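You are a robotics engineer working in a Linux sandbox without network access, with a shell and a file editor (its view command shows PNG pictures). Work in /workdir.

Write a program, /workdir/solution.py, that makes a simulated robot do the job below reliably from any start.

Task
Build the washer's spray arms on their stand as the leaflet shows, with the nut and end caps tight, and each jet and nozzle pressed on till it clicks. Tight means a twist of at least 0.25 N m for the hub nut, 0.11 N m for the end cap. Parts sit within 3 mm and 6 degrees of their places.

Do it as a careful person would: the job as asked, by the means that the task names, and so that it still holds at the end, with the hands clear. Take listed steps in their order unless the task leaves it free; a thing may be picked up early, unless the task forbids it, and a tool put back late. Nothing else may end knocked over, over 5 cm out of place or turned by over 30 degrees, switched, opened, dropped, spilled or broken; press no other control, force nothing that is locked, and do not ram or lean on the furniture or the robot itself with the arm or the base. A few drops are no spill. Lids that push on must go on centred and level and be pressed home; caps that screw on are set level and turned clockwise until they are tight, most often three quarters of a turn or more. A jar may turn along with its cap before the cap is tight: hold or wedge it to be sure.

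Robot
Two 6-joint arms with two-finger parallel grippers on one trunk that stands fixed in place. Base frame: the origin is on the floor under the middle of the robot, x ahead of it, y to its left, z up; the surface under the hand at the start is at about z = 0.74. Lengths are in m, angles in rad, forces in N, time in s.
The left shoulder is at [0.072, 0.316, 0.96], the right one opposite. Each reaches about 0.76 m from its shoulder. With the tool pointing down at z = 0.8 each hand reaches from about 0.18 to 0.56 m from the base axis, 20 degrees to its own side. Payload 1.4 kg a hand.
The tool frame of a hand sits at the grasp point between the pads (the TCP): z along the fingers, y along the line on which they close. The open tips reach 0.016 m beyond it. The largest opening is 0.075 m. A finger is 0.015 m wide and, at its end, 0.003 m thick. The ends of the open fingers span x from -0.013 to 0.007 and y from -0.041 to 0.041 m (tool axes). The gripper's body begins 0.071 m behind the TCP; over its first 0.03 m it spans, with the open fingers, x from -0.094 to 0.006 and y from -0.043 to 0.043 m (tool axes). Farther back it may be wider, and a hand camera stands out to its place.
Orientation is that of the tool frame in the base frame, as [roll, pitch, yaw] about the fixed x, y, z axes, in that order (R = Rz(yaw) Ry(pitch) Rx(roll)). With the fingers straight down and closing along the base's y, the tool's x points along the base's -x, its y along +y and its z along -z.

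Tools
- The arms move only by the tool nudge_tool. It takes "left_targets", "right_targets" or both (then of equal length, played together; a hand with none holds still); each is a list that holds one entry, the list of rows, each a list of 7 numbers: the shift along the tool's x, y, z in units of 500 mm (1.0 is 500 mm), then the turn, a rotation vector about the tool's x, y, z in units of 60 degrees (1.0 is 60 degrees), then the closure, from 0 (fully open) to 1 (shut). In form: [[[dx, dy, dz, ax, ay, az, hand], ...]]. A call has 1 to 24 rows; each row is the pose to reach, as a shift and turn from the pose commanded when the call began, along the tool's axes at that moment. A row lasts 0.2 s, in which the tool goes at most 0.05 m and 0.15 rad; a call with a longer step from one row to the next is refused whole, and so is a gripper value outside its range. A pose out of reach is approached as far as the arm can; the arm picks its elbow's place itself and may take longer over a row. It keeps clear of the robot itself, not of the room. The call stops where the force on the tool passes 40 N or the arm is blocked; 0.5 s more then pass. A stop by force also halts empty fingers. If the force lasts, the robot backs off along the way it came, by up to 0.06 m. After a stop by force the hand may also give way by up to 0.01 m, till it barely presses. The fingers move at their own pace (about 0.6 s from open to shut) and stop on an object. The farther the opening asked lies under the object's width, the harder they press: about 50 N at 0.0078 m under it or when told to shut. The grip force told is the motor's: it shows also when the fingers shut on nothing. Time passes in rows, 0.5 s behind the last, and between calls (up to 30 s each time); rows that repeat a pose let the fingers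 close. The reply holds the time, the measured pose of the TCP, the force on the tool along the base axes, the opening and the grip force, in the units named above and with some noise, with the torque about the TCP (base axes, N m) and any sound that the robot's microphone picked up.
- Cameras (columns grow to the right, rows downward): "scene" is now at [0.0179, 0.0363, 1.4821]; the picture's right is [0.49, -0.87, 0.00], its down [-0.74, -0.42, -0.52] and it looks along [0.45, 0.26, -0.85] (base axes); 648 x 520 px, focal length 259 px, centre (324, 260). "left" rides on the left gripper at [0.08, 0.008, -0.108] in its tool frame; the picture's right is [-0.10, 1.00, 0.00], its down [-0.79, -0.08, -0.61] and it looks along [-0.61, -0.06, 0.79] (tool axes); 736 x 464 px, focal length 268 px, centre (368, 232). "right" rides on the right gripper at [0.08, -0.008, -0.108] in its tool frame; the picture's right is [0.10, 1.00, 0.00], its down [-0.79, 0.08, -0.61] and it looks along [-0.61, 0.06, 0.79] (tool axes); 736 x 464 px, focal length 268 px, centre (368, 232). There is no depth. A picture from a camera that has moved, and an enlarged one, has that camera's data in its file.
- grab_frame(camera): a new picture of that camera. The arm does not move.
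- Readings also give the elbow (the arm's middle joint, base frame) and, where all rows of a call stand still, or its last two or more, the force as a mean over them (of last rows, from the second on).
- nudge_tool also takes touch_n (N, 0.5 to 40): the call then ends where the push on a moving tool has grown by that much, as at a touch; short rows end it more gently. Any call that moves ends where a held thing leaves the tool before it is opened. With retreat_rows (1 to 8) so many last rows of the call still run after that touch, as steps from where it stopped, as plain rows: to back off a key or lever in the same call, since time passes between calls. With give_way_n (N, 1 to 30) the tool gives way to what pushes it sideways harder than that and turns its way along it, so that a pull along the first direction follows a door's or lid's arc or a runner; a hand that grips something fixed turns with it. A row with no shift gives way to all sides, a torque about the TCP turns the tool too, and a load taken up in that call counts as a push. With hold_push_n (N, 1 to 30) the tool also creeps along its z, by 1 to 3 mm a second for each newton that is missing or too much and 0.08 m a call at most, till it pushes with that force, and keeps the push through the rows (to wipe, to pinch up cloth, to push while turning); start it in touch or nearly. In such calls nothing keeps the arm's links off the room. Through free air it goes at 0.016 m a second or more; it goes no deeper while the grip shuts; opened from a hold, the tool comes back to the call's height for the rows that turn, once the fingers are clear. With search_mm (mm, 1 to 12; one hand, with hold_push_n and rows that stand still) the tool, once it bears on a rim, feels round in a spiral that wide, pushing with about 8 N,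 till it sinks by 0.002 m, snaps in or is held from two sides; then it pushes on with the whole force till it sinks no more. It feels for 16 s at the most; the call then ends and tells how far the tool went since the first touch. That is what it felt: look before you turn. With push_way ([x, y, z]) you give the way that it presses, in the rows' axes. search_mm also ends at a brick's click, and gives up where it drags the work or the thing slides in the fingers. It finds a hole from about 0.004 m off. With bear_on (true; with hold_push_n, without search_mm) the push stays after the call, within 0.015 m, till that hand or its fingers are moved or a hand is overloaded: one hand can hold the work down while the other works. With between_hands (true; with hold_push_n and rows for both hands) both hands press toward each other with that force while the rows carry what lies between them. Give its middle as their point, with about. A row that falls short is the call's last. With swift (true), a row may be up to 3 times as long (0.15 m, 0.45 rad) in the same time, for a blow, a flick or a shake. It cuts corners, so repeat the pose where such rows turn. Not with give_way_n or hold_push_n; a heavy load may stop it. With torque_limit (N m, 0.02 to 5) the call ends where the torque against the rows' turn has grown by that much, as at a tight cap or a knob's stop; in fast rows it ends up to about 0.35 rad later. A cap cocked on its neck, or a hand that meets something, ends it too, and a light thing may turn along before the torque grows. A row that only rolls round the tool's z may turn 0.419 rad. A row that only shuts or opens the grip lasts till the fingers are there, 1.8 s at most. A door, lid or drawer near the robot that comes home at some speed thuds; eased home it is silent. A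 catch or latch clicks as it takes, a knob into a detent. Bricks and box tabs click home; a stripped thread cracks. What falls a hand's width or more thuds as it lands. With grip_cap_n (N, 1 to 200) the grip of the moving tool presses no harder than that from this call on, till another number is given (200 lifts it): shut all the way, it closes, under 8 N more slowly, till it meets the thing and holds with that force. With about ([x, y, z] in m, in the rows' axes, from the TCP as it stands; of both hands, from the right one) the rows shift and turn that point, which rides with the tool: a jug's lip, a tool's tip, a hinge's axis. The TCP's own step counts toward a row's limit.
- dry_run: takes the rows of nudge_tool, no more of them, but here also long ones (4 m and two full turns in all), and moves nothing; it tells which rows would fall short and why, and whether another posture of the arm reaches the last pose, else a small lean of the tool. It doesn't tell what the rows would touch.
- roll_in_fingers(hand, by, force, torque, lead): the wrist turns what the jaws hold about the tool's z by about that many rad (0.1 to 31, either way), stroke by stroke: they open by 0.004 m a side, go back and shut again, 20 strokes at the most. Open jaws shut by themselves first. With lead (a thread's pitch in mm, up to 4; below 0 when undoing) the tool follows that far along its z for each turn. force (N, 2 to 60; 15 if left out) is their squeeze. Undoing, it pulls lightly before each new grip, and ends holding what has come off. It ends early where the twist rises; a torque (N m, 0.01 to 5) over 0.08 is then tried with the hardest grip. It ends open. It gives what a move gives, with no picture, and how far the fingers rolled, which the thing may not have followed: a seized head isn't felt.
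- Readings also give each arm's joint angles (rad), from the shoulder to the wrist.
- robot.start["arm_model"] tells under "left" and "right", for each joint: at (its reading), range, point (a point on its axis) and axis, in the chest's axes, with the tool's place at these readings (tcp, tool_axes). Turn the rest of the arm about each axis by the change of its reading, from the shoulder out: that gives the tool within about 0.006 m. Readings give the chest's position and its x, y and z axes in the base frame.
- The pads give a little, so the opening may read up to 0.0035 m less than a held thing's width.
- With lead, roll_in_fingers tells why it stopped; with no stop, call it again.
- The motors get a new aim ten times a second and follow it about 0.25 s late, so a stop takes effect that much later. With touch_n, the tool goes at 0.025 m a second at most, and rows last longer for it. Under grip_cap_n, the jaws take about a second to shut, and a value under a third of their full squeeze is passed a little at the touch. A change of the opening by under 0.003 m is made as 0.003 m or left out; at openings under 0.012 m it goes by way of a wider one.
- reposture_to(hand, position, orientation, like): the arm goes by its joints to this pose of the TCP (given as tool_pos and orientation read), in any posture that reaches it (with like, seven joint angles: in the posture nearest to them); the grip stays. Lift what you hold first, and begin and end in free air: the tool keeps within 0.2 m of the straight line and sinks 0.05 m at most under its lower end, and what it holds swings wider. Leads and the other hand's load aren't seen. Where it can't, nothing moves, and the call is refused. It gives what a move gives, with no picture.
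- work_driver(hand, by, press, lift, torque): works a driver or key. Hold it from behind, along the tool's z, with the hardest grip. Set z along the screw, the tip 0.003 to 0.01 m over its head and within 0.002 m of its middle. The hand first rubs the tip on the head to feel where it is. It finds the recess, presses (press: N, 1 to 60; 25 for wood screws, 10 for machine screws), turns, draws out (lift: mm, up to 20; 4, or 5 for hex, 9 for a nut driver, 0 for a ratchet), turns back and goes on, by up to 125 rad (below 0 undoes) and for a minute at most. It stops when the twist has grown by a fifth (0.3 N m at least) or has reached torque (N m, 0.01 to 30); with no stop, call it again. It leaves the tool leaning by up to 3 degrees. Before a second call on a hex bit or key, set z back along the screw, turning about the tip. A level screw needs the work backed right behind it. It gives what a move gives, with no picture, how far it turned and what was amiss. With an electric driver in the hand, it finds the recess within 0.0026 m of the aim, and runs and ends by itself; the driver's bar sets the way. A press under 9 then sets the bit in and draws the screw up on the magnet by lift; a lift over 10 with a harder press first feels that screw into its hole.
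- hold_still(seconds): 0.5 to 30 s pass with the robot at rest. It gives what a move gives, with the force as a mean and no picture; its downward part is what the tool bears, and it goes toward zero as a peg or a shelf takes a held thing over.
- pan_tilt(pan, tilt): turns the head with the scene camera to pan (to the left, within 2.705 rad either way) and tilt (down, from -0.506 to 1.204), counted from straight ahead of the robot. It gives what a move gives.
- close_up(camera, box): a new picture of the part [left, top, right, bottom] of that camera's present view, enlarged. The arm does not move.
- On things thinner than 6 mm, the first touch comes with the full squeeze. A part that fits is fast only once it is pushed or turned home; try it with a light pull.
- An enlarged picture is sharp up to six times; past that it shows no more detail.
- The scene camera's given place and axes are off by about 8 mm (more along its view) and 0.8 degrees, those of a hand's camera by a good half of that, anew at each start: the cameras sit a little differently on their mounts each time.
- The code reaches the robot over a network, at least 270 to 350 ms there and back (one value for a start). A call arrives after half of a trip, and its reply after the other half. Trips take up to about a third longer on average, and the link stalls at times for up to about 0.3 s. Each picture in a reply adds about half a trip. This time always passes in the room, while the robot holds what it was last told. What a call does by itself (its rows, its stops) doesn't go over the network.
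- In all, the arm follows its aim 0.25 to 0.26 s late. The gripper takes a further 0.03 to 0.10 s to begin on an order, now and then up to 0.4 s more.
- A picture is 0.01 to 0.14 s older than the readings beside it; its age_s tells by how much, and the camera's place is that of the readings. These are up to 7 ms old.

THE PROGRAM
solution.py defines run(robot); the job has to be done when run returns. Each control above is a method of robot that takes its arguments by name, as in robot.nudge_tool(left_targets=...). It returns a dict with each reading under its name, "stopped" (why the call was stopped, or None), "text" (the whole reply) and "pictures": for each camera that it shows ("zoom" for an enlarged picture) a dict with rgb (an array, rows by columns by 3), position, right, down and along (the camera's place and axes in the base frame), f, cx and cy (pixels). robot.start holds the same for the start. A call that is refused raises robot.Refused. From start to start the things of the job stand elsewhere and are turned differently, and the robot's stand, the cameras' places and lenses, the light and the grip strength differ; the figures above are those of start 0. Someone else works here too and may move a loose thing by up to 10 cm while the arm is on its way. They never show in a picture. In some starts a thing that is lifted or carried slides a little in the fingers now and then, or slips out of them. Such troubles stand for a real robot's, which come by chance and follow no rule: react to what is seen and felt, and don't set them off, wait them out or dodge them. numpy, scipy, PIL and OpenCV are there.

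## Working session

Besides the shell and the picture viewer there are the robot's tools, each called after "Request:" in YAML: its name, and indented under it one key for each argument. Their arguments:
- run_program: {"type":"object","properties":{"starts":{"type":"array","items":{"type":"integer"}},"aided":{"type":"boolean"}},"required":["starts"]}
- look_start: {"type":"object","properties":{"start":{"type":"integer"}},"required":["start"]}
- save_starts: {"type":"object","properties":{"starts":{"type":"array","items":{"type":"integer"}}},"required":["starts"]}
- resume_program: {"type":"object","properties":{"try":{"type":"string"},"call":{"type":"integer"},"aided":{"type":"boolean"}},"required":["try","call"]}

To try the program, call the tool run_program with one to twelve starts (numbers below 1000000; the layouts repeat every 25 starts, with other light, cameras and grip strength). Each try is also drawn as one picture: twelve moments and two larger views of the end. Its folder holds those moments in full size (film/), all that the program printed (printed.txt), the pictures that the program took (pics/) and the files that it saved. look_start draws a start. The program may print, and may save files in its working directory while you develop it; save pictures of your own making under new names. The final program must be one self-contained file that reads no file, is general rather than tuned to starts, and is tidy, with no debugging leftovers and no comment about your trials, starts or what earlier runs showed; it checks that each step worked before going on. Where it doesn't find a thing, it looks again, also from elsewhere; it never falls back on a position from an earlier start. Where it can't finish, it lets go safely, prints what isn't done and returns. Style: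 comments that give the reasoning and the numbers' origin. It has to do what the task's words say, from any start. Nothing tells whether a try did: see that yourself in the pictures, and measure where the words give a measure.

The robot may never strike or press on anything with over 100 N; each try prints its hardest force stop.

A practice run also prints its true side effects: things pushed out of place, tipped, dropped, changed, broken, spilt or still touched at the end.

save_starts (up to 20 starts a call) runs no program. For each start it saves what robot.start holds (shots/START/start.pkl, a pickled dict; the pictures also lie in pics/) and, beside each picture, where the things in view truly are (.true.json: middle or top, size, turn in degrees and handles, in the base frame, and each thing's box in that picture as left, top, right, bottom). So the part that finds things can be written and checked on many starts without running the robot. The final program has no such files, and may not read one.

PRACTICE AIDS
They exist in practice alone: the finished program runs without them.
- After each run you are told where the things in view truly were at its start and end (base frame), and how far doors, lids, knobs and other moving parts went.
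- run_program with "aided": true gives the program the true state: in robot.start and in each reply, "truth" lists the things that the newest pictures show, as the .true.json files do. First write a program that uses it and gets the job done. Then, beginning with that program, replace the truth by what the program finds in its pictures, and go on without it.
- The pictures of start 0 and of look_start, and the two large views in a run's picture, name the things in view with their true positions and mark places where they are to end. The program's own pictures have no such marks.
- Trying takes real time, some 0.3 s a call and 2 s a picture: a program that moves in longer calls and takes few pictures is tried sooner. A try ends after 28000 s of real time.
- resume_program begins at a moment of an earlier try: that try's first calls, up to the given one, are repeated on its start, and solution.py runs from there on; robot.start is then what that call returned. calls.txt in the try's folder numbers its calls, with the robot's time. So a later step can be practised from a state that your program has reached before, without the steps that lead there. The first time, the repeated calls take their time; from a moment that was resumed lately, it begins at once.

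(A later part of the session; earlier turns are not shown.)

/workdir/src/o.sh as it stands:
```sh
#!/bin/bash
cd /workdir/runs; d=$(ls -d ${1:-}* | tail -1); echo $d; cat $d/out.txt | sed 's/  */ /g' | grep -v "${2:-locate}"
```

```bash
cd /workdir/src; cat h_bench.py i_hands.py
```

```text
from g_find import *
# ---------------------------------------------------------------- the bench as a whole

class Seat:
    """Where a part belongs: at (x, z) on the stand or on an arm, going on over a tip at `entry`."""

    def __init__(self, kind, on, x, z, entry, yaw=0):
        self.kind, self.on, self.part = kind, on, None
        self.T, self.depth = pose(rz(yaw * DEG), np.array([x, 0, z]) * MM), (entry - z) * MM


def leaflet():
    """The seats in the leaflet's order."""
    column = [Seat(RING, None, 0, 40, 101), Seat(WASH_ARM, None, 0, 49, 101), Seat(SPACER, None, 0, 69, 101),
              Seat(RINSE_ARM, None, 0, 88, 101, 90), Seat(WASHER, None, 0, 102, 123), Seat(NUT, None, 0, 106, 123)]
    return (column + [Seat(CAP, column[1], x, 20, 30.3) for x in NECK_X]
            + [Seat(JET, column[1], x, 20, 28) for x in JET_X] + [Seat(NOZZLE, column[3], x, 14, 22) for x in NOZZLE_X])


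class Bench:
    """What is known of the table: its fixed relief, the stand, the parts and their seats."""

    def __init__(self, fixed, stand, parts):
        self.fixed, self.stand, self.parts = fixed, Part(STAND, stand), parts
        self.seats, self.reserved = leaflet(), []

    def loose(self, kind=None):
        return [p for p in self.parts if p.seat is None and p.grip is None and kind in (None, p.kind)]

    def place_of(self, seat, stand=None):
        """A seat's pose in the base frame; for None, the stand's."""
        if seat is None:
            return self.stand.T if stand is None else stand
        return self.place_of(seat.on, stand) @ seat.T

    def assembly(self, *but, around=None):
        """The stand and what is on it; `around` gives a seat and the pose in which its carrier was seen."""
        stand = self.stand.T if around is None else around[1] @ inv(self.place_of(around[0].on, np.eye(4)))
        mounted = [(s.kind.shape, self.place_of(s, stand)) for s in self.seats if s.part and s.part not in but]
        return mounted + ([] if self.stand in but else [(STAND.shape, stand)])

    def relief(self, *but, more=()):
        things = [(p.kind.shape, p.T) for p in self.loose() if p not in but]
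        return Relief(self.fixed, self.assembly(*but) + things + list(more))

    def ground(self, X):
        i, j = np.clip(np.rint(cells(X)).astype(int), 0, np.array(CELLS) - 1).T
        return self.fixed[i, j]

    def lay(self, part, T):
        """Notes a part's pose, which the arm's errors may have put below the ground."""
        X = apply(T, part.kind.points)
        lowest = X[X[:, 2].argmin()]
        part.T = shift(T, max(0, min(self.ground(lowest), self.ground(middle(part.kind, T))) - lowest[2]) * UP)


# ---------------------------------------------------------------- planning a part's way

MOVE = 3.       # each pick and put costs as much as this much awkwardness


def free_spots(bench, part, count=6):
    """Places on the bare table that are easy to reach and leave the hand room, well apart."""
    relief = bench.relief(part, more=bench.reserved)
    x, y = (a.ravel() for a in np.meshgrid(np.arange(0.2, 0.62, 0.02), np.arange(-0.8, 0.9, 0.02)))
    X = np.c_[x, y, np.full(len(x), TABLE)]
    around = lambda r: relief.height(X[:, None] + circle(r / MM, 0, n=12), 3).max(1) - TABLE
    reach = np.array([norm((X - shoulder(side))[:, :2]) for side in SIDES.values()])
    cost = ((reach.min(0) - 0.36) / 0.1) ** 2 + 20 * around(0.05) + 8 * around(0.1) + 2 * norm(X - part.middle)
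    cost[np.maximum(around(0), around(min(part.kind.radius, 0.03))) > MM] = np.inf
    spots = []
    while len(spots) < count and np.isfinite(cost.min()):
        spots.append(X[cost.argmin()])
        cost[norm(X - spots[-1]) < 0.09] = np.inf
    return spots


def lay_downs(bench, part):
    """Poses in which the part could be laid down on its way."""
    kind, turns = part.kind, [np.eye(3)]
    if not kind.round:
        turns = [rz(a) for a in np.arange(6) * np.pi / 6]
    elif part.T[2, 2] < 0.7:
        turns += [rx(np.pi)] + [rz(a) @ ry(np.pi / 2) for a in np.arange(8) * np.pi / 4]
    poses = [resting(kind, R, X, TABLE) for X in free_spots(bench, part, 6 if kind.round else 20) for R in turns]
    if kind.round:
        return poses
    relief = bench.relief(part, more=bench.reserved)
    return [T for T in poses if relief.height(apply(T, kind.skin), 2).max() < TABLE + MM][:12]


def mounting_stances(arm, bench, seat, relief):
    """As `stances`, for a part on its seat. The hand camera has to see the seat past the part,
    and a part that is screwed on has to be held along its axis."""
    T = bench.place_of(seat)
    tip = T[:3, 3] + seat.depth * UP

    def extra(arm, P):
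        high = shift(P, (seat.depth + GAP) * UP)
        eyes = apply(high, [arm.lens[:3, 3]])[:, 0]
        return np.where(leeway(arm.side, arm.roughly(high)) > 0.08, 4. * ~in_sight(relief, eyes, tip), np.inf)

    cost, P, roomy = stances(arm, seat.kind, T, relief, extra=extra)
    cost += ((TILTS - 5 * DEG) / (20 * DEG)) ** 2
    allowed = np.abs(TILTS) < 0.01 if seat.kind in (NUT, CAP) else (TILTS > -16 * DEG) & (TILTS < 41 * DEG)
    return np.where(allowed, cost, np.inf), P, roomy


GAP = 0.03      # a part hovers this far over its seat's tip, so that the camera sees both


def next_move(arms, bench, part, seat):
    """The first leg of the cheapest way of the part to its seat, or, without one, to any free
    spot. Gives the arm, its stance for the pick and the put, and the pose to lay the part down
    in (None for the seat itself)."""
    kind, relief = part.kind, bench.relief(part)
    picks = [stances(arm, kind, part.T, relief) for arm in arms]
    if not any(np.isfinite(pick[0]).any() for pick in picks):
        raise OutOfReach('no hand can take the %s where it lies' % kind.name)

    def best(picks, puts, slants):
        """A part may be let go slanting by a few steps of tilt; it falls on its face then."""
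        options = []
        for arm, pick, put in zip(arms, picks, puts):
            for slant in slants:
                total = pick[0] + np.roll(put[0], -slant) + 0.3 * slant ** 2 + MOVE
                i = total.argmin()
                j = (i + slant) % len(TILTS)
                options.append((total[i], arm, (pick[1][i], pick[2][i]), (put[1][j], put[2][j])))
        return min(options, key=lambda option: option[0])

    mounts = seat and [mounting_stances(arm, bench, seat, relief) for arm in arms]
    options = [best(picks, mounts, (0,)) + (None,)] if seat else []
    if not options or options[0][0] > 2 * MOVE + 3:
        poses = lay_downs(bench, part)
        stops = [[stances(arm, kind, T, relief) for arm in arms] for T in poses]
        slants = range(-3, 4) if kind.round else range(-2, 3)
        rest = np.array([best(stop, mounts, (0,))[0] if seat else MOVE * (1 - T[2, 2]) for stop, T in zip(stops, poses)])
        if seat and len(poses) and part.T[2, 2] < 0.7:
            table = np.array([[stance[0] for stance in stop] for stop in stops])
            eased = np.min([np.roll(table, -s, 2) + 0.3 * s ** 2 for s in slants], 0)
            legs = (table[:, None] + eased[None]).min((2, 3)) + MOVE
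            for _ in range(3):
                rest = np.minimum(rest, (legs + rest).min(1))
        for stop, T, left in zip(stops, poses, rest):
            leg = best(picks, stop, slants)
            options.append((leg[0] + left,) + leg[1:] + (T,))
    choice = min(options, key=lambda option: option[0], default=(np.inf,))
    if not np.isfinite(choice[0]):
        raise Trouble('found no way for the %s' % kind.name)
    say('   plan', kind.name, round(choice[0], 1), choice[1].hand, 'tilts', [round(angle_between(s[0][:3, 2], -UP) / DEG) for s in choice[2:4]], 'roomy', choice[2][1], choice[3][1], 'to', None if choice[4] is None else (choice[4][:3, 3], choice[4][:3, 2]))  #DBG
    return choice[1:]


def plan_stand(arms, bench):
    """The nut and the caps need a hand that points straight down, which it does only within
    0.44 m of its shoulder. Gives the arm, its grip on the post, and the stand's poses on the
    way to a place where all seats are that near."""
    start, plate = bench.stand.T, oblong(100, 70, 0, 15)
    plate = np.vstack([plate, (plate + np.roll(plate, 1, 0)) / 2])
    x, y, yaw = (a.ravel() for a in np.meshgrid(np.arange(0.24, 0.5, 0.01), np.arange(-0.2, 0.21, 0.02) + start[1, 3],
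                                                np.arange(-40, 41, 5) * DEG))
    goals = pose(rz(yaw) @ start[:3, :3], np.c_[x, y, np.full(len(x), TABLE)])
    # The fingers can turn the stand only while it slides, by about 3 rad a metre.
    length = norm(goals[:, :3, 3] - start[:3, 3])
    cost = np.where(np.abs(yaw) < 3 * length, 2 * yaw ** 2 + 2 * length, np.inf)
    for seat in bench.seats[5:]:
        X = bench.place_of(seat, goals)[:, :3, 3]
        reach = np.min([norm((X - shoulder(side))[:, :2]) for side in SIDES.values()], 0)
        cost += ((reach - 0.3) / (0.14 if seat.kind in (NUT, CAP) else 0.2)) ** 6
        cost += (np.maximum(0, PLATFORM[0] + 0.09 - X[:, 0]) / 0.03) ** 2
    ways = pose(rz(yaw[:, None] * SHARES) @ start[:3, :3],
                start[:3, 3] + (goals[:, None, :3, 3] - start[:3, 3]) * SHARES[:, None])
    bare = Relief(bench.fixed, [])
    cost[bare.height(apply(ways[:, 2:], plate), 2).max((1, 2)) > TABLE + MM] = np.inf
    for part in bench.loose():
        cost += (1. if part.kind.round else 4.) * in_the_way(part, ways)
    relief = bench.relief(*bench.loose(), bench.stand)
    for way in ways[np.argsort(cost)[:min(200, np.isfinite(cost).sum())]]:
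        options = []
        for arm, quarter, tilt in itertools.product(arms, range(4), np.arange(0, 50, 5) * DEG):
            grip = pose(rz(quarter * np.pi / 2)) @ grip_pose(STAND, tilt)
            options.append((effort(arm, way @ grip, relief, 0.018, 0.05).max() + tilt + quarter % 2, arm, grip))
        total, arm, grip = min(options, key=lambda option: option[0])
        if total < 5:
            return arm, grip, way
    raise Trouble('found no place for the stand within reach')


SHARES = np.linspace(0, 1, 9)


def in_the_way(part, ways):
    """Whether a part lies in the plate's path, or where the arms will hang over it."""
    X = apply(part.T, part.kind.skin if not part.kind.round else [[0, 0, 0]])
    size = part.kind.width / 2 if part.kind.round else 0
    local = np.abs(apply(inv(ways), X))[..., :2] - size
    within = lambda local, a, b: np.all(local < (a, b), -1).any(-1)
    return within(local, 0.125, 0.095).any(-1) | within(local[..., -1, :, :], 0.2, 0.06) | within(local[..., -1, :, :], 0.05, 0.165)
from h_bench import *
# ---------------------------------------------------------------- taking and laying down

HOVER = 0.055
PARK = np.array([1.2, -0.5, 1.3, 1.2, 0, 0])        # folded at the robot's side, out of the head's view


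def park(arm, bench):
    if not arm.parked:
        travel(arm, arm.true_pose(PARK * [arm.side, 1, 1, 1, 1, 1], 0), bench.relief(), rest=0)
        arm.parked = True


def go(arm, goal, bench, rest=3):
    """Only one arm is over the table at a time."""
    park(arm.other, bench)
    arm.parked = False
    travel(arm, goal, bench.relief(), rest)


def span_of(kind, reach):
    return min(2 * (kind.radius + reach) + kind.height, 0.4)


def lowest(part):
    return apply(part.T, part.kind.points)[:, 2].min()


def inspect(arms, bench, part):
    """Finds how a part lies, from close by, and where its neighbours are."""
    kind, relief = part.kind, bench.relief()
    arm = min(arms, key=lambda arm: norm(part.middle - shoulder(arm.side)))
    places = viewpoints(arm, part.middle + kind.height / 2 * UP, relief, 0.19 if kind.round else 0.24)
    for place in places[:1] + [P for P in places if angle_between(P[:3, 0], places[0][:3, 0]) > 0.7][:1]:
        go(arm, place, bench)
        view = arm.look(part.middle, span_of(kind, 0.025), bench.assembly())
        rating, T = locate(view, kind, part.middle, lowest(part), 0.02, attitudes(kind, part.T[:3, :3]))
        say('   inspect', kind.name, round(rating, 2), mmdeg(middle(kind, T) - part.middle), T[:3, 2], 'ground', round(lowest(Part(kind, T)), 4))  #DBG
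        show(view, [(kind.shape, T)], 'inspect %s %.2f' % (kind.name, rating), count=kind.edge_count * 3); keep(view, 'inspect', kind=kind, pose=T)  #DBG
        if rating > kind.convincing:
            drift = (middle(kind, T) - part.middle) * [1, 1, 0]
            for other in bench.loose():
                if other is not part and norm(other.middle - part.middle) < 0.1:
                    other.T = shift(other.T, drift)
            return bench.lay(part, T)
    raise Trouble('the %s is not where it was' % kind.name)


def see_grip(arm, view=None):
    """Measures how the part sits between the fingers. The pads centre and square it, but it may
    lie anywhere along them, and may swivel."""
    part, T = arm.held, arm.T
    kind, expected = part.kind, T @ part.grip
    view = view or arm.look(middle(kind, expected), span_of(kind, 0.012))
    grain = np.clip(kind.radius / 28, 0.3 * MM, MM)
    search = Search(view.patch(middle(kind, expected), min(kind.radius, 0.12) + 0.022, grain), kind.tint)
    start = search.best(kind.shape, expected, 0.008)[1]
    prior = stiffness(T[:3, :3], [0.004, 0.002, 0.004], [0.03, 0.1, 0.03])
    seen, share, H = refine([view], kind.shape, start, expected, prior, np.array([2, 1.3, 0.8, 0.5, 0.35]) * MM, kind.tint, 2 * kind.edge_count)
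    rating = search.map(kind.shape, seen, 0, kind.edge_count)[0, 0]
    say('   grip', kind.name, round(rating, 2), round(share, 2), 'change', mmdeg(diff(inv(T) @ seen, part.grip)), 'middle', mmdeg(middle(kind, inv(T) @ seen)), 'sd', mmdeg(np.sqrt(np.diag(np.linalg.inv(H)))), 'width', arm.width)  #DBG
    show(view, [(kind.shape, seen)], 'grip %s %.2f' % (kind.name, rating), count=kind.edge_count * 3); keep(view, 'grip', kind=kind, pose=seen, tool=T, width=arm.width)  #DBG
    if rating < kind.convincing - 0.15 or arm.width < kind.width - 0.005:
        raise Trouble('the %s is no longer in the fingers' % kind.name)
    part.grip = inv(T) @ seen


def pick(arm, bench, part, stance):
    kind, (goal, roomy) = part.kind, stance
    arm.jaws(opening(kind, roomy))
    go(arm, raised(arm, goal, HOVER), bench)
    view = arm.look(part.middle, span_of(kind, 0.016), bench.assembly())
    rating, T = locate(view, kind, part.middle, lowest(part), 0.012, [part.T[:3, :3]])
    say('   hover', kind.name, round(rating, 2), mmdeg(diff(T, part.T)))  #DBG
    show(view, [(kind.shape, T)], 'hover %s %.2f' % (kind.name, rating), count=kind.edge_count * 3); keep(view, 'hover', kind=kind, pose=T)  #DBG
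    if rating < kind.convincing - 0.1:
        raise Trouble('the %s has been moved' % kind.name)
    goal = shift(goal, middle(kind, T) - part.middle) if kind.round else T @ inv(part.T) @ goal
    arm.line(raised(arm, goal, 0.03), goal)
    arm.settle(goal, TIP, 1.3 * MM, kind.round and abs(part.T[2, 2]) > 0.9)
    part.grip = inv(arm.T) @ T
    arm.jaws(0)
    say('   shut', arm.width, arm.reply[arm.hand + '_finger_force'], mmdeg(diff(arm.T, goal)))  #DBG
    if not -0.004 < arm.width - kind.width < 0.002:
        part.grip = None
        arm.jaws(opening(kind, roomy))
        arm.line(raised(arm, arm.T, HOVER))
        raise Trouble('the fingers missed the %s' % kind.name)
    part.grip = shift(part.grip, [0, -middle(kind, part.grip)[1], 0])
    arm.held = part
    arm.line(raised(arm, arm.T, 0.04), rest=3)
    see_grip(arm)


def let_go(arm, roomy, rise=0.04):
    part = arm.held
    part.T = arm.T @ part.grip
    arm.jaws(opening(part.kind, roomy))
    arm.held = part.grip = None
    arm.line(raised(arm, arm.T, rise), rest=1)


def put(arm, bench, stance, T):
    part, (goal, roomy) = arm.held, stance
    kind = part.kind
    go(arm, raised(arm, goal, 0.04), bench)
    see_grip(arm)
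    # Aiming 1.5 mm too low costs under a newton, and spares the part a fall.
    down = resting(kind, (goal @ part.grip)[:3, :3], middle(kind, T), TABLE - 1.5 * MM)
    goal = down @ inv(part.grip)
    arm.line(raised(arm, goal, 0.015), goal)
    say('   put', mmdeg(diff(arm.T, goal)))  #DBG
    let_go(arm, roomy)
    part.T = T


def drag_stand(arm, bench, grip, way):
    """Slides the stand along the table by its post."""
    arm.jaws(0.05)
    go(arm, raised(arm, bench.stand.T @ grip, 0.1), bench)
    T = see_stand(arm, bench)
    goal = T @ grip
    arm.line(raised(arm, goal, 0.06), goal)
    arm.settle(goal, TIP, 2 * MM)
    arm.jaws(0)
    say('   post', arm.width, mmdeg(diff(arm.T, goal)))  #DBG
    if arm.width > 0.012:
        grip = inv(T) @ arm.T
        # The first steps only bend the soft joints, till they pull with the 20 N that it takes.
        path = steps(T, shift(way[-1], (T[2, 3] - TABLE) * UP), 0.02, 0.07)
        for P in path[:1] + path + path[-1:]:
            arm.strain(P @ grip)
            say('   dragged', mmdeg(diff(arm.T, P @ grip)), arm.reply[arm.hand + '_force'], arm.width)  #DBG
        arm.relax()
        bench.stand.T = level(arm.T @ inv(grip))
    arm.jaws(0.05)
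    arm.line(raised(arm, arm.T, 0.1), rest=3)
    bench.stand.T = level(see_stand(arm, bench))


def level(T):
    return pose(rz(heading_of(T[:3, 0])), [*T[:2, 3], TABLE])


def see_stand(arm, bench):
    view = arm.look(bench.stand.T[:3, 3] + 0.03 * UP, 0.26, bench.assembly(bench.stand))
    seen = sight_stand(view, bench.stand.T, 0.025, 31 * DEG)
    show(view, [(STAND.shape, seen[0] if seen else bench.stand.T)], 'stand', count=1500)  #DBG
    if not seen:
        raise Trouble('the stand is not where it was')
    return seen[0]
```

```bash
cd /workdir/src; cat j_mount.py harness.py x_truth.py y_e7.py y_e9.py build.sh m.py lay.py fake.py t4.py t5.py
```

```text
from i_hands import *
# ---------------------------------------------------------------- mounting

def see_seat(arm, bench, seat, before=None):
    """The pose of what carries the seat (the stand or an arm), as this arm sees it from where it
    is now. The longest thing in view tells the distance, and a close-up the seat itself."""
    guide = seat.on or next((s for s in bench.seats[3::-2] if s.part and s.part is not seat.part), None)
    carried = inv(bench.place_of(guide)) @ bench.place_of(seat.on)
    carrier = bench.place_of(seat.on) if before is None else before
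    held = [(arm.held.kind.shape, arm.T @ arm.held.grip)] if arm.held else []
    tip = (carrier @ seat.T)[:3, 3] + seat.depth * UP
    wide = arm.look(tip, 0.22)
    close = arm.look((tip + arm.T[:3, 3]) / 2, 0.05 + 2 * min(seat.kind.radius, 0.03))
    fingers = wide.hiders

    def fit(of, shape, T, prior, views, reaches):
        for view in views:
            view.hiders = fingers + held + bench.assembly(bench.stand if of is None else of.part, around=(seat, carrier))
        return refine(views, shape, T, T, prior, np.array(reaches) * MM, None, 1200)

    T, shape = carrier @ inv(carried), (guide.kind if guide else STAND).shape
    if before is None:
        wide.hiders = fingers + held + bench.assembly(guide.part if guide else bench.stand)
        search = Search(wide.patch(tip, 0.15, 0.8 * MM))
        T = max((search.best(shape, moved(T, np.r_[wide.T[:3, 2] * d, UP * a * DEG]), 0.012)
                 for a in (-3, -1.5, 0, 1.5, 3) for d in (-0.005, 0, 0.005)), key=lambda t: t[0])[1]
    loose = stiffness(np.eye(3), 0.004, [0.012, 0.012, 0.03])
    T = fit(guide, shape, T, loose, [wide], (3, 2, 1.5))[0]
    first, carrier = carrier, T @ carried
    T, share, H = fit(guide, shape, T, loose, [wide, close], (1.5, 1, 0.7, 0.5))
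    carrier = T @ carried
    say('   guide', round(share, 2), mmdeg(diff(carrier @ seat.T, first @ seat.T)), 'sd', mmdeg(np.sqrt(np.diag(np.linalg.inv(H)))))  #DBG
    if share < 0.4:
        raise Trouble('the stand is not where it was')
    if guide and seat.on is None:
        # An arm has half a millimetre and two degrees of play on the post.
        before = carrier  #DBG
        carrier, share, H = fit(None, STAND.shape, carrier, stiffness(np.eye(3), 0.0004, [0.001, 0.001, 0.03]), [wide, close], (3, 2, 1.2, 0.7))
        say('   post', round(share, 2), mmdeg(diff(carrier @ seat.T, before @ seat.T)))  #DBG
    for v in (wide, close): show(v, [(shape, T), ((seat.on.kind if seat.on else STAND).shape, carrier)] + held, 'seat %.2f' % share, count=2000); keep(v, 'seat%d' % (v is close), kind=seat.kind, pose=carrier, tool=arm.T, width=arm.width, seat=seat.T, held=arm.held and arm.held.kind, grip=arm.held and arm.held.grip)  #DBG
    close.hiders = fingers
    return carrier, close


def tool_on(seat, carrier, part, near):
    """The tool's pose, as like `near` as can be, that has the part on its seat."""
    T, now = carrier @ seat.T, (near @ part.grip)[:3, :3]
    if part.kind.round:
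        axis = np.cross(now[:, 2], T[:3, 2])
        R = rotm(unit(axis) * angle_between(now[:, 2], T[:3, 2])) @ now
    else:
        R = T[:3, :3] @ rz(np.pi * (now[:, 0] @ T[:3, 0] < 0))
    return pose(R, T[:3, 3]) @ inv(part.grip)


def line_up(arm, bench, seat, stance):
    """Brings the part to just over its seat's tip. Gives the tool's pose for the seated part."""
    part, near = arm.held, stance[0]
    tall = (0.123 - seat.T[2, 3] if seat.on is None else seat.depth)
    nominal = bench.place_of(seat.on)
    go(arm, raised(arm, tool_on(seat, nominal, part, near), tall + GAP * (0.6 if seat.kind in (RING, WASH_ARM, SPACER, RINSE_ARM) else 1)), bench)
    carrier, close = see_seat(arm, bench, seat)
    see_grip(arm)
    goal = tool_on(seat, carrier, part, near)
    over = shift(goal, (seat.depth + 0.005) * UP)
    arm.line(shift(goal, (tall + 0.012) * UP), over)
    arm.settle(over, part.grip[:3, 3], 1.5 * MM, part.kind.round)
    carrier = see_seat(arm, bench, seat, carrier)[0]
    goal = tool_on(seat, carrier, part, near)
    arm.settle(shift(goal, (seat.depth + 0.004) * UP), part.grip[:3, 3], 0.7 * MM, part.kind.round)
    say('   lined up', mmdeg(diff(arm.T @ part.grip, goal @ part.grip)))  #DBG
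    return goal, carrier


def lay_on(arm, seat, goal):
    part = arm.held
    entered = shift(goal, max(seat.depth - 0.01, 0) * UP)
    arm.line(entered, step=0.004)
    say('   entered', mmdeg(diff(arm.T @ part.grip, entered @ part.grip)), arm.reply[arm.hand + '_force'])  #DBG
    if arm.T[2, 3] - entered[2, 3] > 0.005:
        raise Trouble('the %s caught on the post' % part.kind.name)
    arm.line(goal, step=0.008)
    say('   laid', mmdeg(diff(arm.T @ part.grip, goal @ part.grip)), arm.reply[arm.hand + '_force'])  #DBG


def see_mounted(arm, bench, seat, part, carrier):
    """How far the part is from its seat, in the carrier's axes."""
    kind = part.kind
    part.seat, seat.part = seat, part
    carrier, close = see_seat(arm, bench, seat, carrier)
    close.hiders = [close.hiders[0]] + bench.assembly(part, around=(seat, carrier))
    expected = carrier @ seat.T
    grain = np.clip(kind.radius / 28, 0.3 * MM, MM)
    search = Search(close.patch(middle(kind, expected), min(kind.radius, 0.12) + 0.022, grain), kind.tint)
    ratings = [search.map(kind.shape, shift(expected, z * MM * UP), 1, kind.edge_count).max() for z in range(-3, 13)]
    start = shift(expected, (np.argmax(ratings) - 3) * MM * UP)
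    prior = stiffness(np.eye(3), [0.001, 0.001, 0.004], 0.03)
    T = refine([close], kind.shape, start, start, prior, np.array([1.5, 1, 0.7, 0.5]) * MM, kind.tint, 2 * kind.edge_count)[0]
    rating = search.map(kind.shape, T, 0, kind.edge_count)[0, 0]
    off = diff(inv(carrier) @ T, seat.T)
    say('   mounted', kind.name, round(rating, 2), mmdeg(off), np.round(ratings, 2))  #DBG
    show(close, [(kind.shape, T)], 'mounted %s %.2f' % (kind.name, rating), count=kind.edge_count * 3); keep(close, 'mounted', kind=kind, pose=T, carrier=carrier, seat=seat.T)  #DBG
    return rating, off
import pickle,time,os,traceback
from PIL import Image
np.set_printoptions(precision=4,suppress=True,linewidth=200,legacy='1.25')
OUT=open('out.txt','w');LOG=[];TRAILS=[];VIEWS=[];STATE={'n':0,'pics':0,'t':0}
def say(*a): print(*a,file=OUT,flush=True)
def mmdeg(x): return (np.asarray(x)*([1e3]*3+[57.3]*3)[:len(x)]).round(1)
def show(view,items,name,X=None,half=None,count=500):
    if X is not None: view=view.patch(X,half,half/200)
    im=np.clip(view.image,0,255).astype(np.uint8).copy()
    for k,(shape,T) in enumerate(items):
        for u in visible_edges(shape,T,view,count)[1]: im[int(round(u[1])),int(round(u[0]))]=[(255,0,255),(0,255,0),(255,255,0)][k%3]
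    t='%d %s'%(STATE['n'],name);cv2.putText(im,t,(3,13),0,.42,(0,0,0),3);cv2.putText(im,t,(3,13),0,.42,(255,255,255),1)
    os.makedirs('dbg',exist_ok=True);STATE['pics']+=1
    Image.fromarray(im).save('dbg/%04d_%03d_%s.jpg'%(STATE['n'],STATE['pics'],name.replace(' ','_')),quality=92)
class Spy:
    def __init__(s,robot): s.robot=robot;s.start=robot.start;s.Refused=robot.Refused;s.truth=robot.start.get('truth')
    def __getattr__(s,name):
        def f(**kw):
            STATE['n']+=1
            try: r=getattr(s.robot,name)(**kw)
            except s.Refused as e: say('   [%d %s REFUSED]'%(STATE['n'],name),e);raise
            STATE['t']=r.get('time_s',STATE['t'])
            if r.get('truth'): s.truth=r['truth']
            x=[l for l in r['text'].split('\n') if l and not l.startswith(('left_','right_','chest','head','time_s','left joints','right joints'))]
            if x and name not in('grab_frame','close_up'): say('   [%d %s %.0fs]'%(STATE['n'],name,STATE['t']),{k:v for k,v in kw.items() if 'targets' not in k and k not in('like','position','orientation')},x)
            LOG.append((STATE['n'],name,kw,{k:v for k,v in r.items() if k not in('pictures','text')}))
            return r
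        return f
    def __reduce__(s): return (dict,())
def checkpoint(job,name):
    say('=== checkpoint',name,'call',STATE['n'],'t',round(STATE['t']))
    os.makedirs('ck',exist_ok=True);import gzip;f=gzip.open('ck/%04d.pkl'%STATE['n'],'wb',1);pickle.dump((STATE['n'],flat(job,{})),f);f.close()
def dump(): pickle.dump(LOG,open('log.pkl','wb'));pickle.dump(TRAILS,open('trails.pkl','wb'))
def flat(o,memo):
    n=type(o).__name__
    if isinstance(o,Spy): return('@robot',)
    if n=='Kind': return('@kind',o.name)
    if n in CLASSES:
        if id(o) in memo: return('@ref',memo[id(o)])
        memo[id(o)]=k=len(memo);return('@obj',n,k,{a:flat(v,memo) for a,v in o.__dict__.items()})
    if type(o) in(list,tuple): return type(o)(flat(v,memo) for v in o)
    if type(o) is dict: return{a:flat(v,memo) for a,v in o.items()}
    return o
def unflat(o,robot,memo):
    if type(o) is tuple and o and isinstance(o[0],str) and o[0][:1]=='@':
        if o[0]=='@robot': return robot
        if o[0]=='@kind': return [k for k in globals().values() if type(k).__name__=='Kind' and k.name==o[1]][0]
        if o[0]=='@ref': return memo[o[1]]
        x=memo[o[2]]=object.__new__(globals()[o[1]]);x.__dict__.update({a:unflat(v,robot,memo) for a,v in o[3].items()});return x
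    if type(o) in(list,tuple): return type(o)(unflat(v,robot,memo) for v in o)
    if type(o) is dict: return{a:unflat(v,robot,memo) for a,v in o.items()}
    return o
CLASSES=('Job','Arm','Part','Seat','Bench','Head')
def thaw(path,robot):
    import gzip
    n,x=pickle.load(gzip.open(path));STATE['n']=n;return unflat(x,robot,{})
def keep(view,name,**what):
    os.makedirs('views',exist_ok=True);STATE['pics']+=1
    pickle.dump(dict(image=cv2.imencode('.png',np.clip(view.image+.5,0,255).astype(np.uint8))[1],f=view.f,centre=view.centre,T=view.T,**flat(what,{})),open('views/%04d_%s.pkl'%(STATE['n'],name.replace(' ','_')),'wb'))

from h_bench import *
NAMES={'bearing ring':RING,'wash arm':WASH_ARM,'arm spacer':SPACER,'rinse arm':RINSE_ARM,'thrust washer':WASHER,'hub nut':NUT,'end cap':CAP,'wash jet':JET,'rinse nozzle':NOZZLE,'arm stand':STAND}
def true_pose_of(t,head=0.):
    K=NAMES[t['name']];tilt=t['tilt']*DEG
    R=rz(t['yaw']*DEG)@(ry(tilt) if K.round else rx(tilt))
    if K is STAND: return pose(R,[*t['centre'][:2],TABLE])
    return resting(K,R,np.array(t['centre']),t['foot_top_z'][0])
def bench_from_truth(truth):
    parts=[Part(NAMES[t['name']],true_pose_of(t)) for t in truth if t['name']!='arm stand']
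    stand=[true_pose_of(t) for t in truth if t['name']=='arm stand'][0]
    w=[t for t in truth if t['name']=='thrust washer'][0]['centre'];R=np.eye(3)
    if abs(w[0]-.505)>.02: R=rz(np.pi/4)
    B=pose(R,[w[0],w[1],TABLE])@pose(p=[-.505,.36,0])   # gap's middle at y=0
    x,y=np.meshgrid(*[CORNER[i]+CELL*np.arange(CELLS[i]) for i in(0,1)],indexing='ij')
    L=apply(inv(B),np.stack([x,y,0*x],-1).reshape(-1,3)).reshape(x.shape+(3,));u,v=L[...,0],L[...,1]
    F=np.full(CELLS,TABLE,np.float32)
    F[abs(v)>.6]=TABLE+.002
    F[(abs(u-.545)<.18)&(abs(abs(v)-.305)<.11)]=.748
    F[(u>.745)&(u<.9)&(abs(v)<.21)]=1.05
    F[(x<PLATFORM[0])&(abs(y)<PLATFORM[1])]=PLATFORM[2]
    return Bench(F,stand,parts)
from j_mount import *
class Job: pass
def begin(robot):
    job=Job();job.robot=robot
    job.arms=[Arm(robot,h) for h in SIDES];job.arms[0].other,job.arms[1].other=job.arms[::-1]
    b=job.bench=bench_from_truth(robot.start['truth'])
    for arm in job.arms[::-1]:
        park(arm.other,b);arm.parked=False
        calibrate(arm,b.stand.T,b.relief())
    checkpoint(job,'calibrated')
    return job
def drag(job):
    b=job.bench
    arm,grip,way=plan_stand(job.arms,b);say(arm.hand,way[-1])
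    drag_stand(arm,b,grip,way)
    checkpoint(job,'dragged')
    return job
def fetch(job,seat):
    b=job.bench
    part=min(b.loose(seat.kind),key=lambda p:norm(p.middle-b.place_of(seat)[:3,3]))
    while 1:
        inspect(job.arms,b,part)
        arm,take,give,T=next_move(job.arms,b,part,seat)
        pick(arm,b,part,take)
        if T is None: return arm,part,give
        put(arm,b,give,T)
def run(robot):
    robot=Spy(robot)
    try:
        job=thaw('/workdir/runs/011_start1/ck/0116.pkl',robot);b=job.bench
        b.fixed[:,:int((-.54+1)/CELL)]+=.002
        see_mounted(job.arms[0],b,b.seats[1],b.seats[1].part,b.stand.T)
        for seat in b.seats[2:5]:
            arm,part,give=fetch(job,seat)
            goal,carrier=line_up(arm,b,seat,give)
            lay_on(arm,seat,goal)
            let_go(arm,give[1],0.135-seat.T[2,3])
            see_mounted(arm,b,seat,part,carrier)
            checkpoint(job,seat.kind.name)
        seat=b.seats[5]
        arm,part,give=fetch(job,seat)
        job.goal,job.carrier=line_up(arm,b,seat,give)
        checkpoint(job,'nut over')
    except Exception: say(traceback.format_exc());print(traceback.format_exc())
    finally: dump()
from j_mount import *
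class Job: pass
def fetch(job,seat):
    b=job.bench
    part=min(b.loose(seat.kind),key=lambda p:norm(p.middle-b.place_of(seat)[:3,3]))
    while 1:
        inspect(job.arms,b,part)
        arm,take,give,T=next_move(job.arms,b,part,seat)
        pick(arm,b,part,take)
        if T is None: return arm,part,give
        put(arm,b,give,T)
def renew(b):
    for s,n in zip(b.seats,leaflet()): s.T,s.depth=n.T,n.depth
def run(robot):
    robot=Spy(robot)
    try:
        job=thaw('/workdir/runs/012_start1/ck/0184.pkl',robot);b=job.bench;renew(b)
        seat=b.seats[4]
        arm,part,give=fetch(job,seat)
        goal,carrier=line_up(arm,b,seat,give)
        at=lambda T=None:mmdeg(diff((arm.T if T is None else T)@part.grip,shift(goal,seat.depth*UP)@part.grip))
        for dx,dy in((0,0),(2,0),(0,2),(-3,0),(0,-3),(2.5,2.5)):
            over=shift(goal,np.array([dx,dy,0])*MM+(seat.depth+.004)*UP)
            if dx or dy:
                arm.line(shift(arm.T,(over[2,3]+.008-arm.T[2,3])*UP),shift(over,.008*UP),over);arm.settle(over,part.grip[:3,3],.7*MM,True)
            say('TRY',dx,dy,at())
            arm.line(shift(arm.T,-.006*UP));say(' down',at())
            r,P=arm.push(6,search_mm=4);say(' searched',at(P),at(),r[arm.hand+'_force'])
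            arm.line(shift(arm.T,-.003*UP));say(' more',at());see_grip(arm)
    except Exception: say(traceback.format_exc());print(traceback.format_exc())
    finally: dump()
#!/bin/bash
cd /workdir/src; cat "$@" | grep -v '^from [a-z]_[a-z]* import \*' > ../solution.py; python -m py_compile ../solution.py
import sys,glob,os
from dbg import mont
# m.py run pattern[,pattern] cols scale
d=sys.argv[1];d=sorted(glob.glob('/workdir/runs/%s*'%d))[-1] if d!='last' else sorted(glob.glob('/workdir/runs/*'))[-1]
fs=sorted(set(sum([glob.glob(d+'/dbg/*'+p+'*') for p in sys.argv[2].split(',')],[])))
if len(sys.argv)>5: fs=eval('fs[%s]'%sys.argv[5])
print([os.path.basename(f) for f in fs]);mont(fs,cols=int(sys.argv[3]),scale=float(sys.argv[4]))
import json,glob,numpy as np
def truth(n):
    out=[]
    for f in sorted(glob.glob(f'/workdir/shots/{n}/pics/*.true.json'),key=lambda f:'scene' not in f):
        d=json.load(open(f));d=d if isinstance(d,list) else d.get('things',d)
        for t in d:
            if not any(t['name']==o['name'] and t['centre']==o['centre'] for o in out): out.append(t)
    return out
if __name__=='__main__':
  for n in range(20):
    T=truth(n);s=''
    for t in T:
        if t['name'] in('arm stand','wash arm','rinse arm') or t['tilt']>3:
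            s+=' | %s %s y%d t%d'%(t['name'].split()[0][:2]+t['name'].split()[1][:3],' '.join('%.3f'%c for c in t['centre']).replace('0.','.'),t['yaw'],t['tilt'])
    print(n,len(T),s)
import builtins,pickle,time,sys
from dbg import *
builtins.say=print;builtins.mmdeg=mmdeg;builtins.TRAILS=[]
from x_truth import *
import lay
class Fake:
    def __init__(s,n): s.start=pickle.load(open(f'/workdir/shots/{n}/start.pkl','rb'))
    def reposture_to(s,**k): return s.start
def setup(n):
    r=Fake(n);return [Arm(r,h) for h in SIDES],bench_from_truth(lay.truth(n))
def topview(bench,ways=()):
    h=bench.relief(more=[(STAND.shape[:1],T) for T in ways]).heights
    return np.repeat(np.clip((h[150:580,100:1000]-.735)**.5*800,0,255)[::-1,::-1,None],3,2)
from fake import *
ims=[]
for n in map(int,sys.argv[1:]):
    arms,b=setup(n);t0=time.time()
    try: arm,grip,way=plan_stand(arms,b)
    except Trouble as e: print(n,e);continue
    print(n,arm.hand,round(angle_between(grip[:3,2],-UP)/DEG),way[-1][:2,3],round(heading_of(way[-1][:3,0])/DEG),mmdeg(diff(way[-1],way[0]))[[0,1,5]],[p.kind.name for p in b.loose() if in_the_way(p,way)],round(time.time()-t0,1))
    im=topview(b);b.stand.T=way[-1]
    for s in b.seats: s.part=1
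    ims.append((im+topview(b))/2)
mont(ims,cols=4,scale=.5)
from fake import *
builtins.say=lambda *a:None
for n in map(int,sys.argv[1:]):
    arms,b=setup(n);t0=time.time()
    arm,grip,way=plan_stand(arms,b);b.stand.T=way[-1];out=[]
    for s in b.seats:
        L=b.loose(s.kind)
        if not L: continue
        p=min(L,key=lambda p:norm(p.middle-b.place_of(s)[:3,3]));txt=s.kind.name[:4]+':'
        for k in range(6):
            try: arm,pk,pt,T=next_move(arms,b,p,s)
            except Trouble as e: txt+='!!'+type(e).__name__+'(%.3f)'%min(norm((p.middle-shoulder(sd))[:2]) for sd in(1,-1));break
            txt+='%s%d>%d '%(arm.hand[0],*[round(angle_between(x[0][:3,2],-UP)/DEG) for x in(pk,pt)])
            if T is None: break
            p.T=T
        p.seat=s;s.part=p;out.append(txt)
    print(n,round(time.time()-t0),' '.join(out),flush=True)
```

View /workdir/start0/pics/000_scene.png

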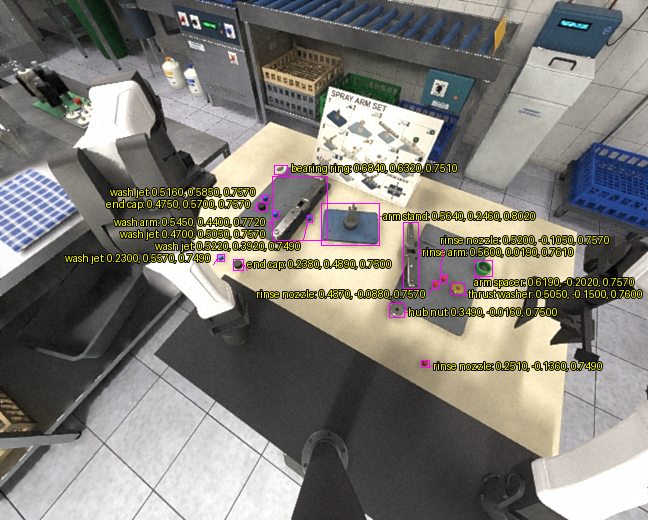

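```bash
cd /workdir/src; ./o.sh 013 | cut -c1-330 | head -90; cat /workdir/runs/013_start1/calls.txt | tail -5; ls /workdir/runs/013_start1 /workdir/pics | head -60
```

```text
013_start1
 inspect thrust washer 0.97 [-0.7 -0.4 0.9] [-0.0062 0.0082 0.9999] ground 0.7588
 plan thrust washer 3.8 right tilts [15, 15] roomy 1 1 to None
 hover thrust washer 0.96 [ 0.1 -1.1 -0.3 -0.2 0.3 0. ]
 shut 0.0343 52.0 [ 0.9 0.4 -0.4 -0.1 -0.3 0.4]
 grip thrust washer 0.86 0.85 change [ 0.4 -0.2 -1. -0.1 0.8 0.1] middle [ 1.3 -0.2 13.1] sd [0.3 0.1 0.3 0.2 0.2 1. ] width 0.0343
 guide 0.81 [ 3.6 -1.4 -2.4 0.6 -0.7 -0.2] sd [0.2 0.1 0.3 0.2 0.2 0.1]
 post 0.67 [-0.7 0.6 -0.1 0. 0. -0.3]
 grip thrust washer 0.92 0.84 change [-0. -0.1 0.3 -0.4 0.1 0.1] middle [ 1.3 -0.3 13.4] sd [0.2 0.2 0.3 0.2 0.2 1. ] width 0.0343
 settle [ 1.9 1.7 3.9 0.6 -0.5 0. ] [ 0. -0.62 0. 0. 1.36 3.96] -> [-0.1 1. 2.7]
 guide 0.72 [-0.4 0.5 0.3 -0.5 -0.1 0.2] sd [0.2 0.1 0.2 0.2 0.2 0.1]
 post 0.63 [-0.6 0.1 -0.1 -0. -0. -0.2]
 settle [-1. 1.7 1.9 -0.5 -0.2 0. ] [0. 0. 0. 0. 0. 1.83] -> [-1. 1.1 1.9]
 settle [-1. 1.1 1.9 -0.8 -0.4 0. ] [0. 0. 0. 0. 0. 1.29] -> [-0.5 0.3 2. ]
 lined up [ 0.5 -0.3 23. 1.1 0.7 -7.2]
TRY 0 0 [ 0.5 -0.3 2. 1.1 0.7 -7.2]
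 down [ 0.5 0.1 0.6 1.1 0.6 -7.7]
 [205 nudge_tool 397s] {'hold_push_n': 6, 'push_way': [0.2248773113675215, 0.042783463151216616, 0.9734473638121885], 'search_mm': 4} ['the right tool went since the first touch: [-0.0002, -0.0005, -0.0176]', 'stopped in row 2 (right hand): it sank and bears again, or is held from two sides; the commanded pose is now the measure
 searched [ -0. -0.3 -16.1 1.1 0.7 -7.7] [ -0.1 -0.1 -16. 1.1 0.6 -7.7] [-0.2, -0.1, 2.2]
 more [ -0.2 0.1 -16.6 1.1 0.7 -7.6]
 grip thrust washer 0.69 0.63 change [ 1.3 -0.2 -0.8 0.3 0.5 -0.2] middle [ 2.6 -0.4 12.6] sd [0.2 0.2 0.3 0.3 0.3 1.2] width 0.0343
 settle [-0.6 1.9 2.4 0.4 -0.3 0. ] [0. 0. 0. 0. 0. 1.7] -> [0.3 0.9 2.7]
 settle [ 0.3 0.9 2.7 0.1 -0.5 0. ] [ 0. -0.39 0. 0. 0. 0.36] -> [0.7 0.2 1.9]
TRY 2 0 [ 1.3 -0.2 2.1 0.2 0.7 -2.2]
 down [ 1. -0.1 1.4 0.1 0.7 -2.1]
 [213 nudge_tool 424s] {'hold_push_n': 6, 'push_way': [0.2064250037013719, 0.00447831708201439, 0.9784521769217958], 'search_mm': 4} ['the right tool went since the first touch: [0.0003, 0.0, -0.0002]']
 searched [ 3.2 -0.7 0.6 6.6 -4.2 -2.3] [ 3.6 0.9 1.6 7. -4.3 -2.2] [4.2, 8.1, 8.5]
 more [ 3.5 1.2 1.2 7. -4.3 -2.2]
 grip thrust washer 0.82 0.84 change [-1. 0.2 0.8 -1.3 5.7 0.4] middle [ 1.4 -0.2 13.4] sd [0.2 0.3 0.2 0.2 0.2 1.1] width 0.0343
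 settle [-1.1 -0.9 3.7 -0.2 0. 0. ] [ 0. 0. 0. 0. -1.34 -3.89] -> [-0.6 -1.2 3.7]
 settle [-0.6 -1.2 3.7 0.1 0. -0. ] [ 0. 0. 0. 0. -1.28 -4.25] -> [-0.4 -1.7 3.6]
 settle [-0.4 -1.7 3.6 0.1 0.1 -0. ] [ 0. 0. 0. 0. -1.29 -4.78] -> [-0.6 -2.2 3.3]
 settle [-0.6 -2.2 3.3 0.2 0.3 -0. ] [ 0. -0.82 0.67 0. 0. -0.93] -> [-0.3 -2.4 2.8]
TRY 0 2 [ 0.3 4.4 1.2 -0. -0.3 14.4]
 down [ 0. 4.5 0.2 -0.1 -0.2 14.4]
 [223 nudge_tool 454s] {'hold_push_n': 6, 'push_way': [0.21096343876208964, 0.00012081984945034708, 0.977493945202853], 'search_mm': 4} ['the right tool went since the first touch: [-0.0014, -0.0033, -0.0002]']
 searched [ 0.6 0.5 0.1 5.1 -5.8 16.2] [ 1. 2.1 1.2 5.5 -6. 16.2] [-5.2, -5.1, 5.1]
 more [ 0.9 2.3 0.9 5.6 -6. 16.3]
 grip thrust washer 0.9 0.96 change [-0.6 0.2 1.2 -0.1 3.5 -0.1] middle [ 0.6 -0.1 14.7] sd [0.2 0.3 0.2 0.2 0.1 1.1] width 0.0343
 settle [-1.5 0.1 3.7 -0.1 -0.2 -0. ] [ 0. 0. 0. 0. -1.16 -2.45] -> [-0.1 -0.8 4. ]
TRY -3 0 [-2.9 0.8 -0. 0.1 0.4 2.8]
 down [-2.5 1.4 -3.5 0.4 0.2 2.8]
 [230 nudge_tool 482s] {'hold_push_n': 6, 'push_way': [0.21952188645839504, 0.0038000860036310957, 0.9756001746166884], 'search_mm': 4} ['the right tool went since the first touch: [0.0004, 0.0001, -0.0002]']
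 searched [ -2.1 1.4 -16.7 0.1 0.3 3.9] [ -1.7 1.2 -16.4 0.1 0.3 3.8] [4.5, 3.6, 9.8]
 more [ -1.9 1.4 -16.5 0.1 0.3 3.8]
 grip thrust washer 0.68 0.68 change [ 1.5 -0.4 -2.3 0.3 0.6 -0.2] middle [ 2.1 -0.4 12.4] sd [0.2 0.2 0.3 0.2 0.2 1.1] width 0.0343
 settle [ 1. -2.4 9. 0. -0.4 -0. ] [ 0. -0.93 0. 0. -1.89 -7.86] -> [ 0.2 -2.1 8.3]
 settle [ 0.2 -2.1 8.3 0.2 -0.2 -0. ] [ 0. -1.53 0.78 0. 0. -1.38] -> [-1.7 -2.8 -1.3]
 settle [-1.7 -2.8 -1.3 -0.3 0.9 -0. ] [ 0. 0. 0.61 0. 0. -0.53] -> [0.6 1. 1. ]
TRY 0 -3 [-0.6 -4. 3. -0.3 -0.6 10.2]
 down [ 0.8 -2.2 1.2 0.1 -0.9 10.2]
 [239 nudge_tool 510s] {'hold_push_n': 6, 'push_way': [0.20974630005403205, 0.01609065539788226, 0.9776234348779234], 'search_mm': 4} ['the right tool went since the first touch: [0.0006, 0.0006, -0.0009]']
 searched [ 2.4 -2.5 0.2 5.9 -6.3 10.7] [ 2.9 -0.3 0.7 6.4 -6.5 10.8] [4.7, 5.5, 8.3]
 more [ 3.1 -0.2 0.5 6.4 -6.5 10.8]
 grip thrust washer 0.81 0.94 change [-1.7 0.2 1.7 -0.3 -1.6 0.2] middle [ 0.5 -0.3 14. ] sd [0.2 0.3 0.2 0.2 0.2 1.1] width 0.0343
 settle [-2.1 -1.9 1.9 -0.6 0.5 0. ] [ 0. 0. 0. 0. -2.71 -8.2 ] -> [-1.2 -2.8 2. ]
 settle [-1.2 -2.8 2. -0.3 0.4 -0. ] [ 0. -0.74 0.8 0. 0. -0.91] -> [ 0.9 -0.6 3. ]
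 settle [ 0.9 -0.6 3. -0.1 0.1 -0. ] [ 0. 0. 0. 0. 0. -0.99] -> [ 0.7 -0.5 3.4]
 settle [ 0.7 -0.5 3.4 0.1 0.2 -0. ] [ 0. 0. 0. 0. 0. -0.75] -> [ 0.5 -0.3 2.9]
TRY 2.5 2.5 [ 2. 2.8 1.1 -0.1 -0.3 11.1]
 down [ 1.4 3.6 -0.1 0. -0.3 11.3]
 [249 nudge_tool 540s] {'hold_push_n': 6, 'push_way': [0.21273259861497668, 0.011514175020736532, 0.9770426117934212], 'search_mm': 4} ['the right tool went since the first touch: [0.0007, 0.0011, 0.0001]']
 searched [ 4.7 3.3 0. 5.8 -5.6 13.4] [ 5. 5. 1.2 6.2 -5.8 13.5] [4.4, 8.9, 8.9]
 more [ 5. 5.2 0.8 6.3 -5.8 13.5]
 grip thrust washer 0.86 0.95 change [ 0.1 0.2 0.4 -0.1 0.5 0.1] middle [ 0.6 -0.1 14.4] sd [0.2 0.3 0.2 0.2 0.1 1.1] width 0.0343
248 523.0 s nudge_tool
249 540.1 s nudge_tool
250 541.2 s reposture_to
251 542.6 s nudge_tool
252 543.0 s close_up
/workdir/pics:
a.png
b.png
c.png
d.png
h.png
r.png
s0.png
s1.png
w.png

/workdir/runs/013_start1:
calls.txt
dbg
film
film.png
log.pkl
out.txt
pics
printed.txt
solution.py
trails.pkl
views
```

```bash
cd /workdir/src; python lay.py; cat dbg.py
```

```text
0 16  | arsta .564 .246 .802 y-66 t0 | berin .684 .632 .751 y154 t14 | waarm .545 .440 .772 y0 t0 | riarm .560 .019 .761 y-160 t4
1 16  | arsta .458 .048 .802 y108 t0 | waarm .545 .290 .772 y0 t0 | riarm .545 -.170 .768 y0 t0 | wajet .333 .431 .749 y56 t180 | rinoz .507 -.097 .749 y66 t180
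2 16  | arsta .504 .137 .802 y114 t0 | berin .653 .528 .752 y-105 t16 | waarm .545 .340 .772 y0 t0 | riarm .545 -.120 .768 y0 t0
3 16  | arsta .506 .055 .802 y-74 t0 | waarm .545 .340 .772 y0 t0 | riarm .545 -.120 .768 y0 t0
4 16  | arsta .537 .110 .802 y27 t0 | waarm .491 .304 .767 y0 t42 | riarm .545 -.120 .768 y0 t0
5 16  | arsta .540 .124 .802 y171 t0 | waarm .545 .340 .772 y0 t0 | riarm .538 -.086 .763 y179 t42
6 16  | arsta .388 .434 .802 y140 t0 | berin .180 .854 .752 y-86 t17 | waarm .216 .626 .772 y45 t0 | arspa .671 .159 .756 y-132 t17 | riarm .541 .301 .768 y45 t0 | wajet .020 .541 .751 y55 t123
7 16  | arsta .526 -.192 .802 y-114 t0 | berin .613 .229 .752 y32 t16 | waarm .545 .040 .772 y0 t0 | riarm .545 -.420 .768 y0 t0
8 16  | arsta .513 -.080 .802 y-150 t0 | waarm .550 .117 .772 y177 t0 | riarm .545 -.332 .768 y0 t0 | wajet .358 .256 .752 y31 t27 | wajet .732 .287 .752 y-21 t25
9 16  | arsta .480 .163 .802 y-68 t0 | waarm .545 .440 .772 y0 t0 | riarm .545 -.020 .768 y0 t0 | wajet .489 .642 .750 y178 t90
10 16  | arsta .463 .146 .802 y18 t0 | waarm .545 .390 .772 y0 t0 | arspa .729 -.158 .755 y-141 t16 | riarm .545 -.070 .768 y0 t0 | wajet .567 .618 .749 y81 t180
11 16  | arsta .498 .087 .802 y-73 t0 | waarm .495 .289 .765 y171 t26 | riarm .537 -.115 .768 y1 t0
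12 16  | arsta .526 -.184 .802 y-50 t0 | berin .690 .235 .750 y-53 t13 | waarm .545 .040 .772 y0 t0 | riarm .551 -.379 .760 y-179 t25 | wajet .333 .168 .749 y164 t180
13 16  | arsta .510 -.185 .802 y125 t0 | berin .546 .227 .752 y123 t17 | waarm .545 .040 .772 y0 t0 | riarm .545 -.420 .768 y0 t0 | wajet .732 .144 .752 y152 t26 | rinoz .697 -.642 .749 y169 t180
14 16  | arsta .468 .100 .802 y0 t0 | waarm .545 .340 .772 y0 t0 | arspa .728 -.248 .755 y-82 t16 | riarm .545 -.120 .768 y0 t0
15 16  | arsta .526 .137 .802 y37 t0 | waarm .545 .340 .772 y0 t0 | arspa .730 -.200 .755 y-115 t15 | riarm .545 -.120 .768 y0 t0
16 16  | arsta .552 .101 .802 y45 t0 | waarm .545 .340 .772 y0 t0 | arspa .481 -.315 .755 y-112 t15 | riarm .545 -.120 .768 y0 t0 | hunut .357 -.092 .753 y47 t21 | wajet .486 .544 .749 y-180 t90 | rinoz .360 -.280 .747 y91 t90
17 16  | arsta .542 .146 .802 y-158 t0 | berin .523 .532 .751 y-99 t14 | waarm .545 .340 .772 y0 t0 | arspa .729 -.187 .755 y-41 t16 | riarm .535 -.087 .762 y26 t5
18 16  | arsta .543 .085 .802 y55 t0 | waarm .545 .290 .772 y0 t0 | riarm .545 -.170 .768 y0 t0
19 16  | arsta .511 .150 .802 y-140 t0 | waarm .545 .340 .772 y0 t0 | arspa .618 -.310 .756 y-100 t19 | riarm .545 -.117 .768 y-2 t0
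from c_parts import *
import pickle,sys,time,glob
from PIL import Image
np.set_printoptions(precision=4,suppress=True,linewidth=180,legacy='1.25')
def mont(ims,out='/workdir/pics/a.png',cols=2,scale=1.0):
    ims=[Image.open(m) if isinstance(m,str) else Image.fromarray(np.clip(m,0,255).astype(np.uint8)) for m in ims]
    if scale!=1: ims=[m.resize((int(m.width*scale),int(m.height*scale)),Image.LANCZOS) for m in ims]
    w=max(m.width for m in ims);h=max(m.height for m in ims)
    W=Image.new('RGB',(w*cols,h*((len(ims)+cols-1)//cols)))
    for i,m in enumerate(ims): W.paste(m,((i%cols)*w,(i//cols)*h))
    W.save(out)
def draw(view,items,count=600,text=''):
    im=np.clip(view.image,0,255).astype(np.uint8).copy()
    for k,(shape,T) in enumerate(items):
        for u in visible_edges(shape,T,view,count)[1]: im[int(round(u[1])),int(round(u[0]))]=[(255,0,255),(0,255,0),(255,255,0)][k%3]
    if text: cv2.putText(im,text,(3,13),0,.42,(0,0,0),3);cv2.putText(im,text,(3,13),0,.42,(255,255,255),1)
    return im
def mmdeg(x): return (np.asarray(x)*([1e3]*3+[57.3]*3)[:len(x)]).round(1)
KINDS={'bearing ring':RING,'wash arm':WASH_ARM,'arm spacer':SPACER,'rinse arm':RINSE_ARM,'thrust washer':WASHER,'hub nut':NUT,'end cap':CAP,'wash jet':JET,'rinse nozzle':NOZZLE,'arm stand':STAND}
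```

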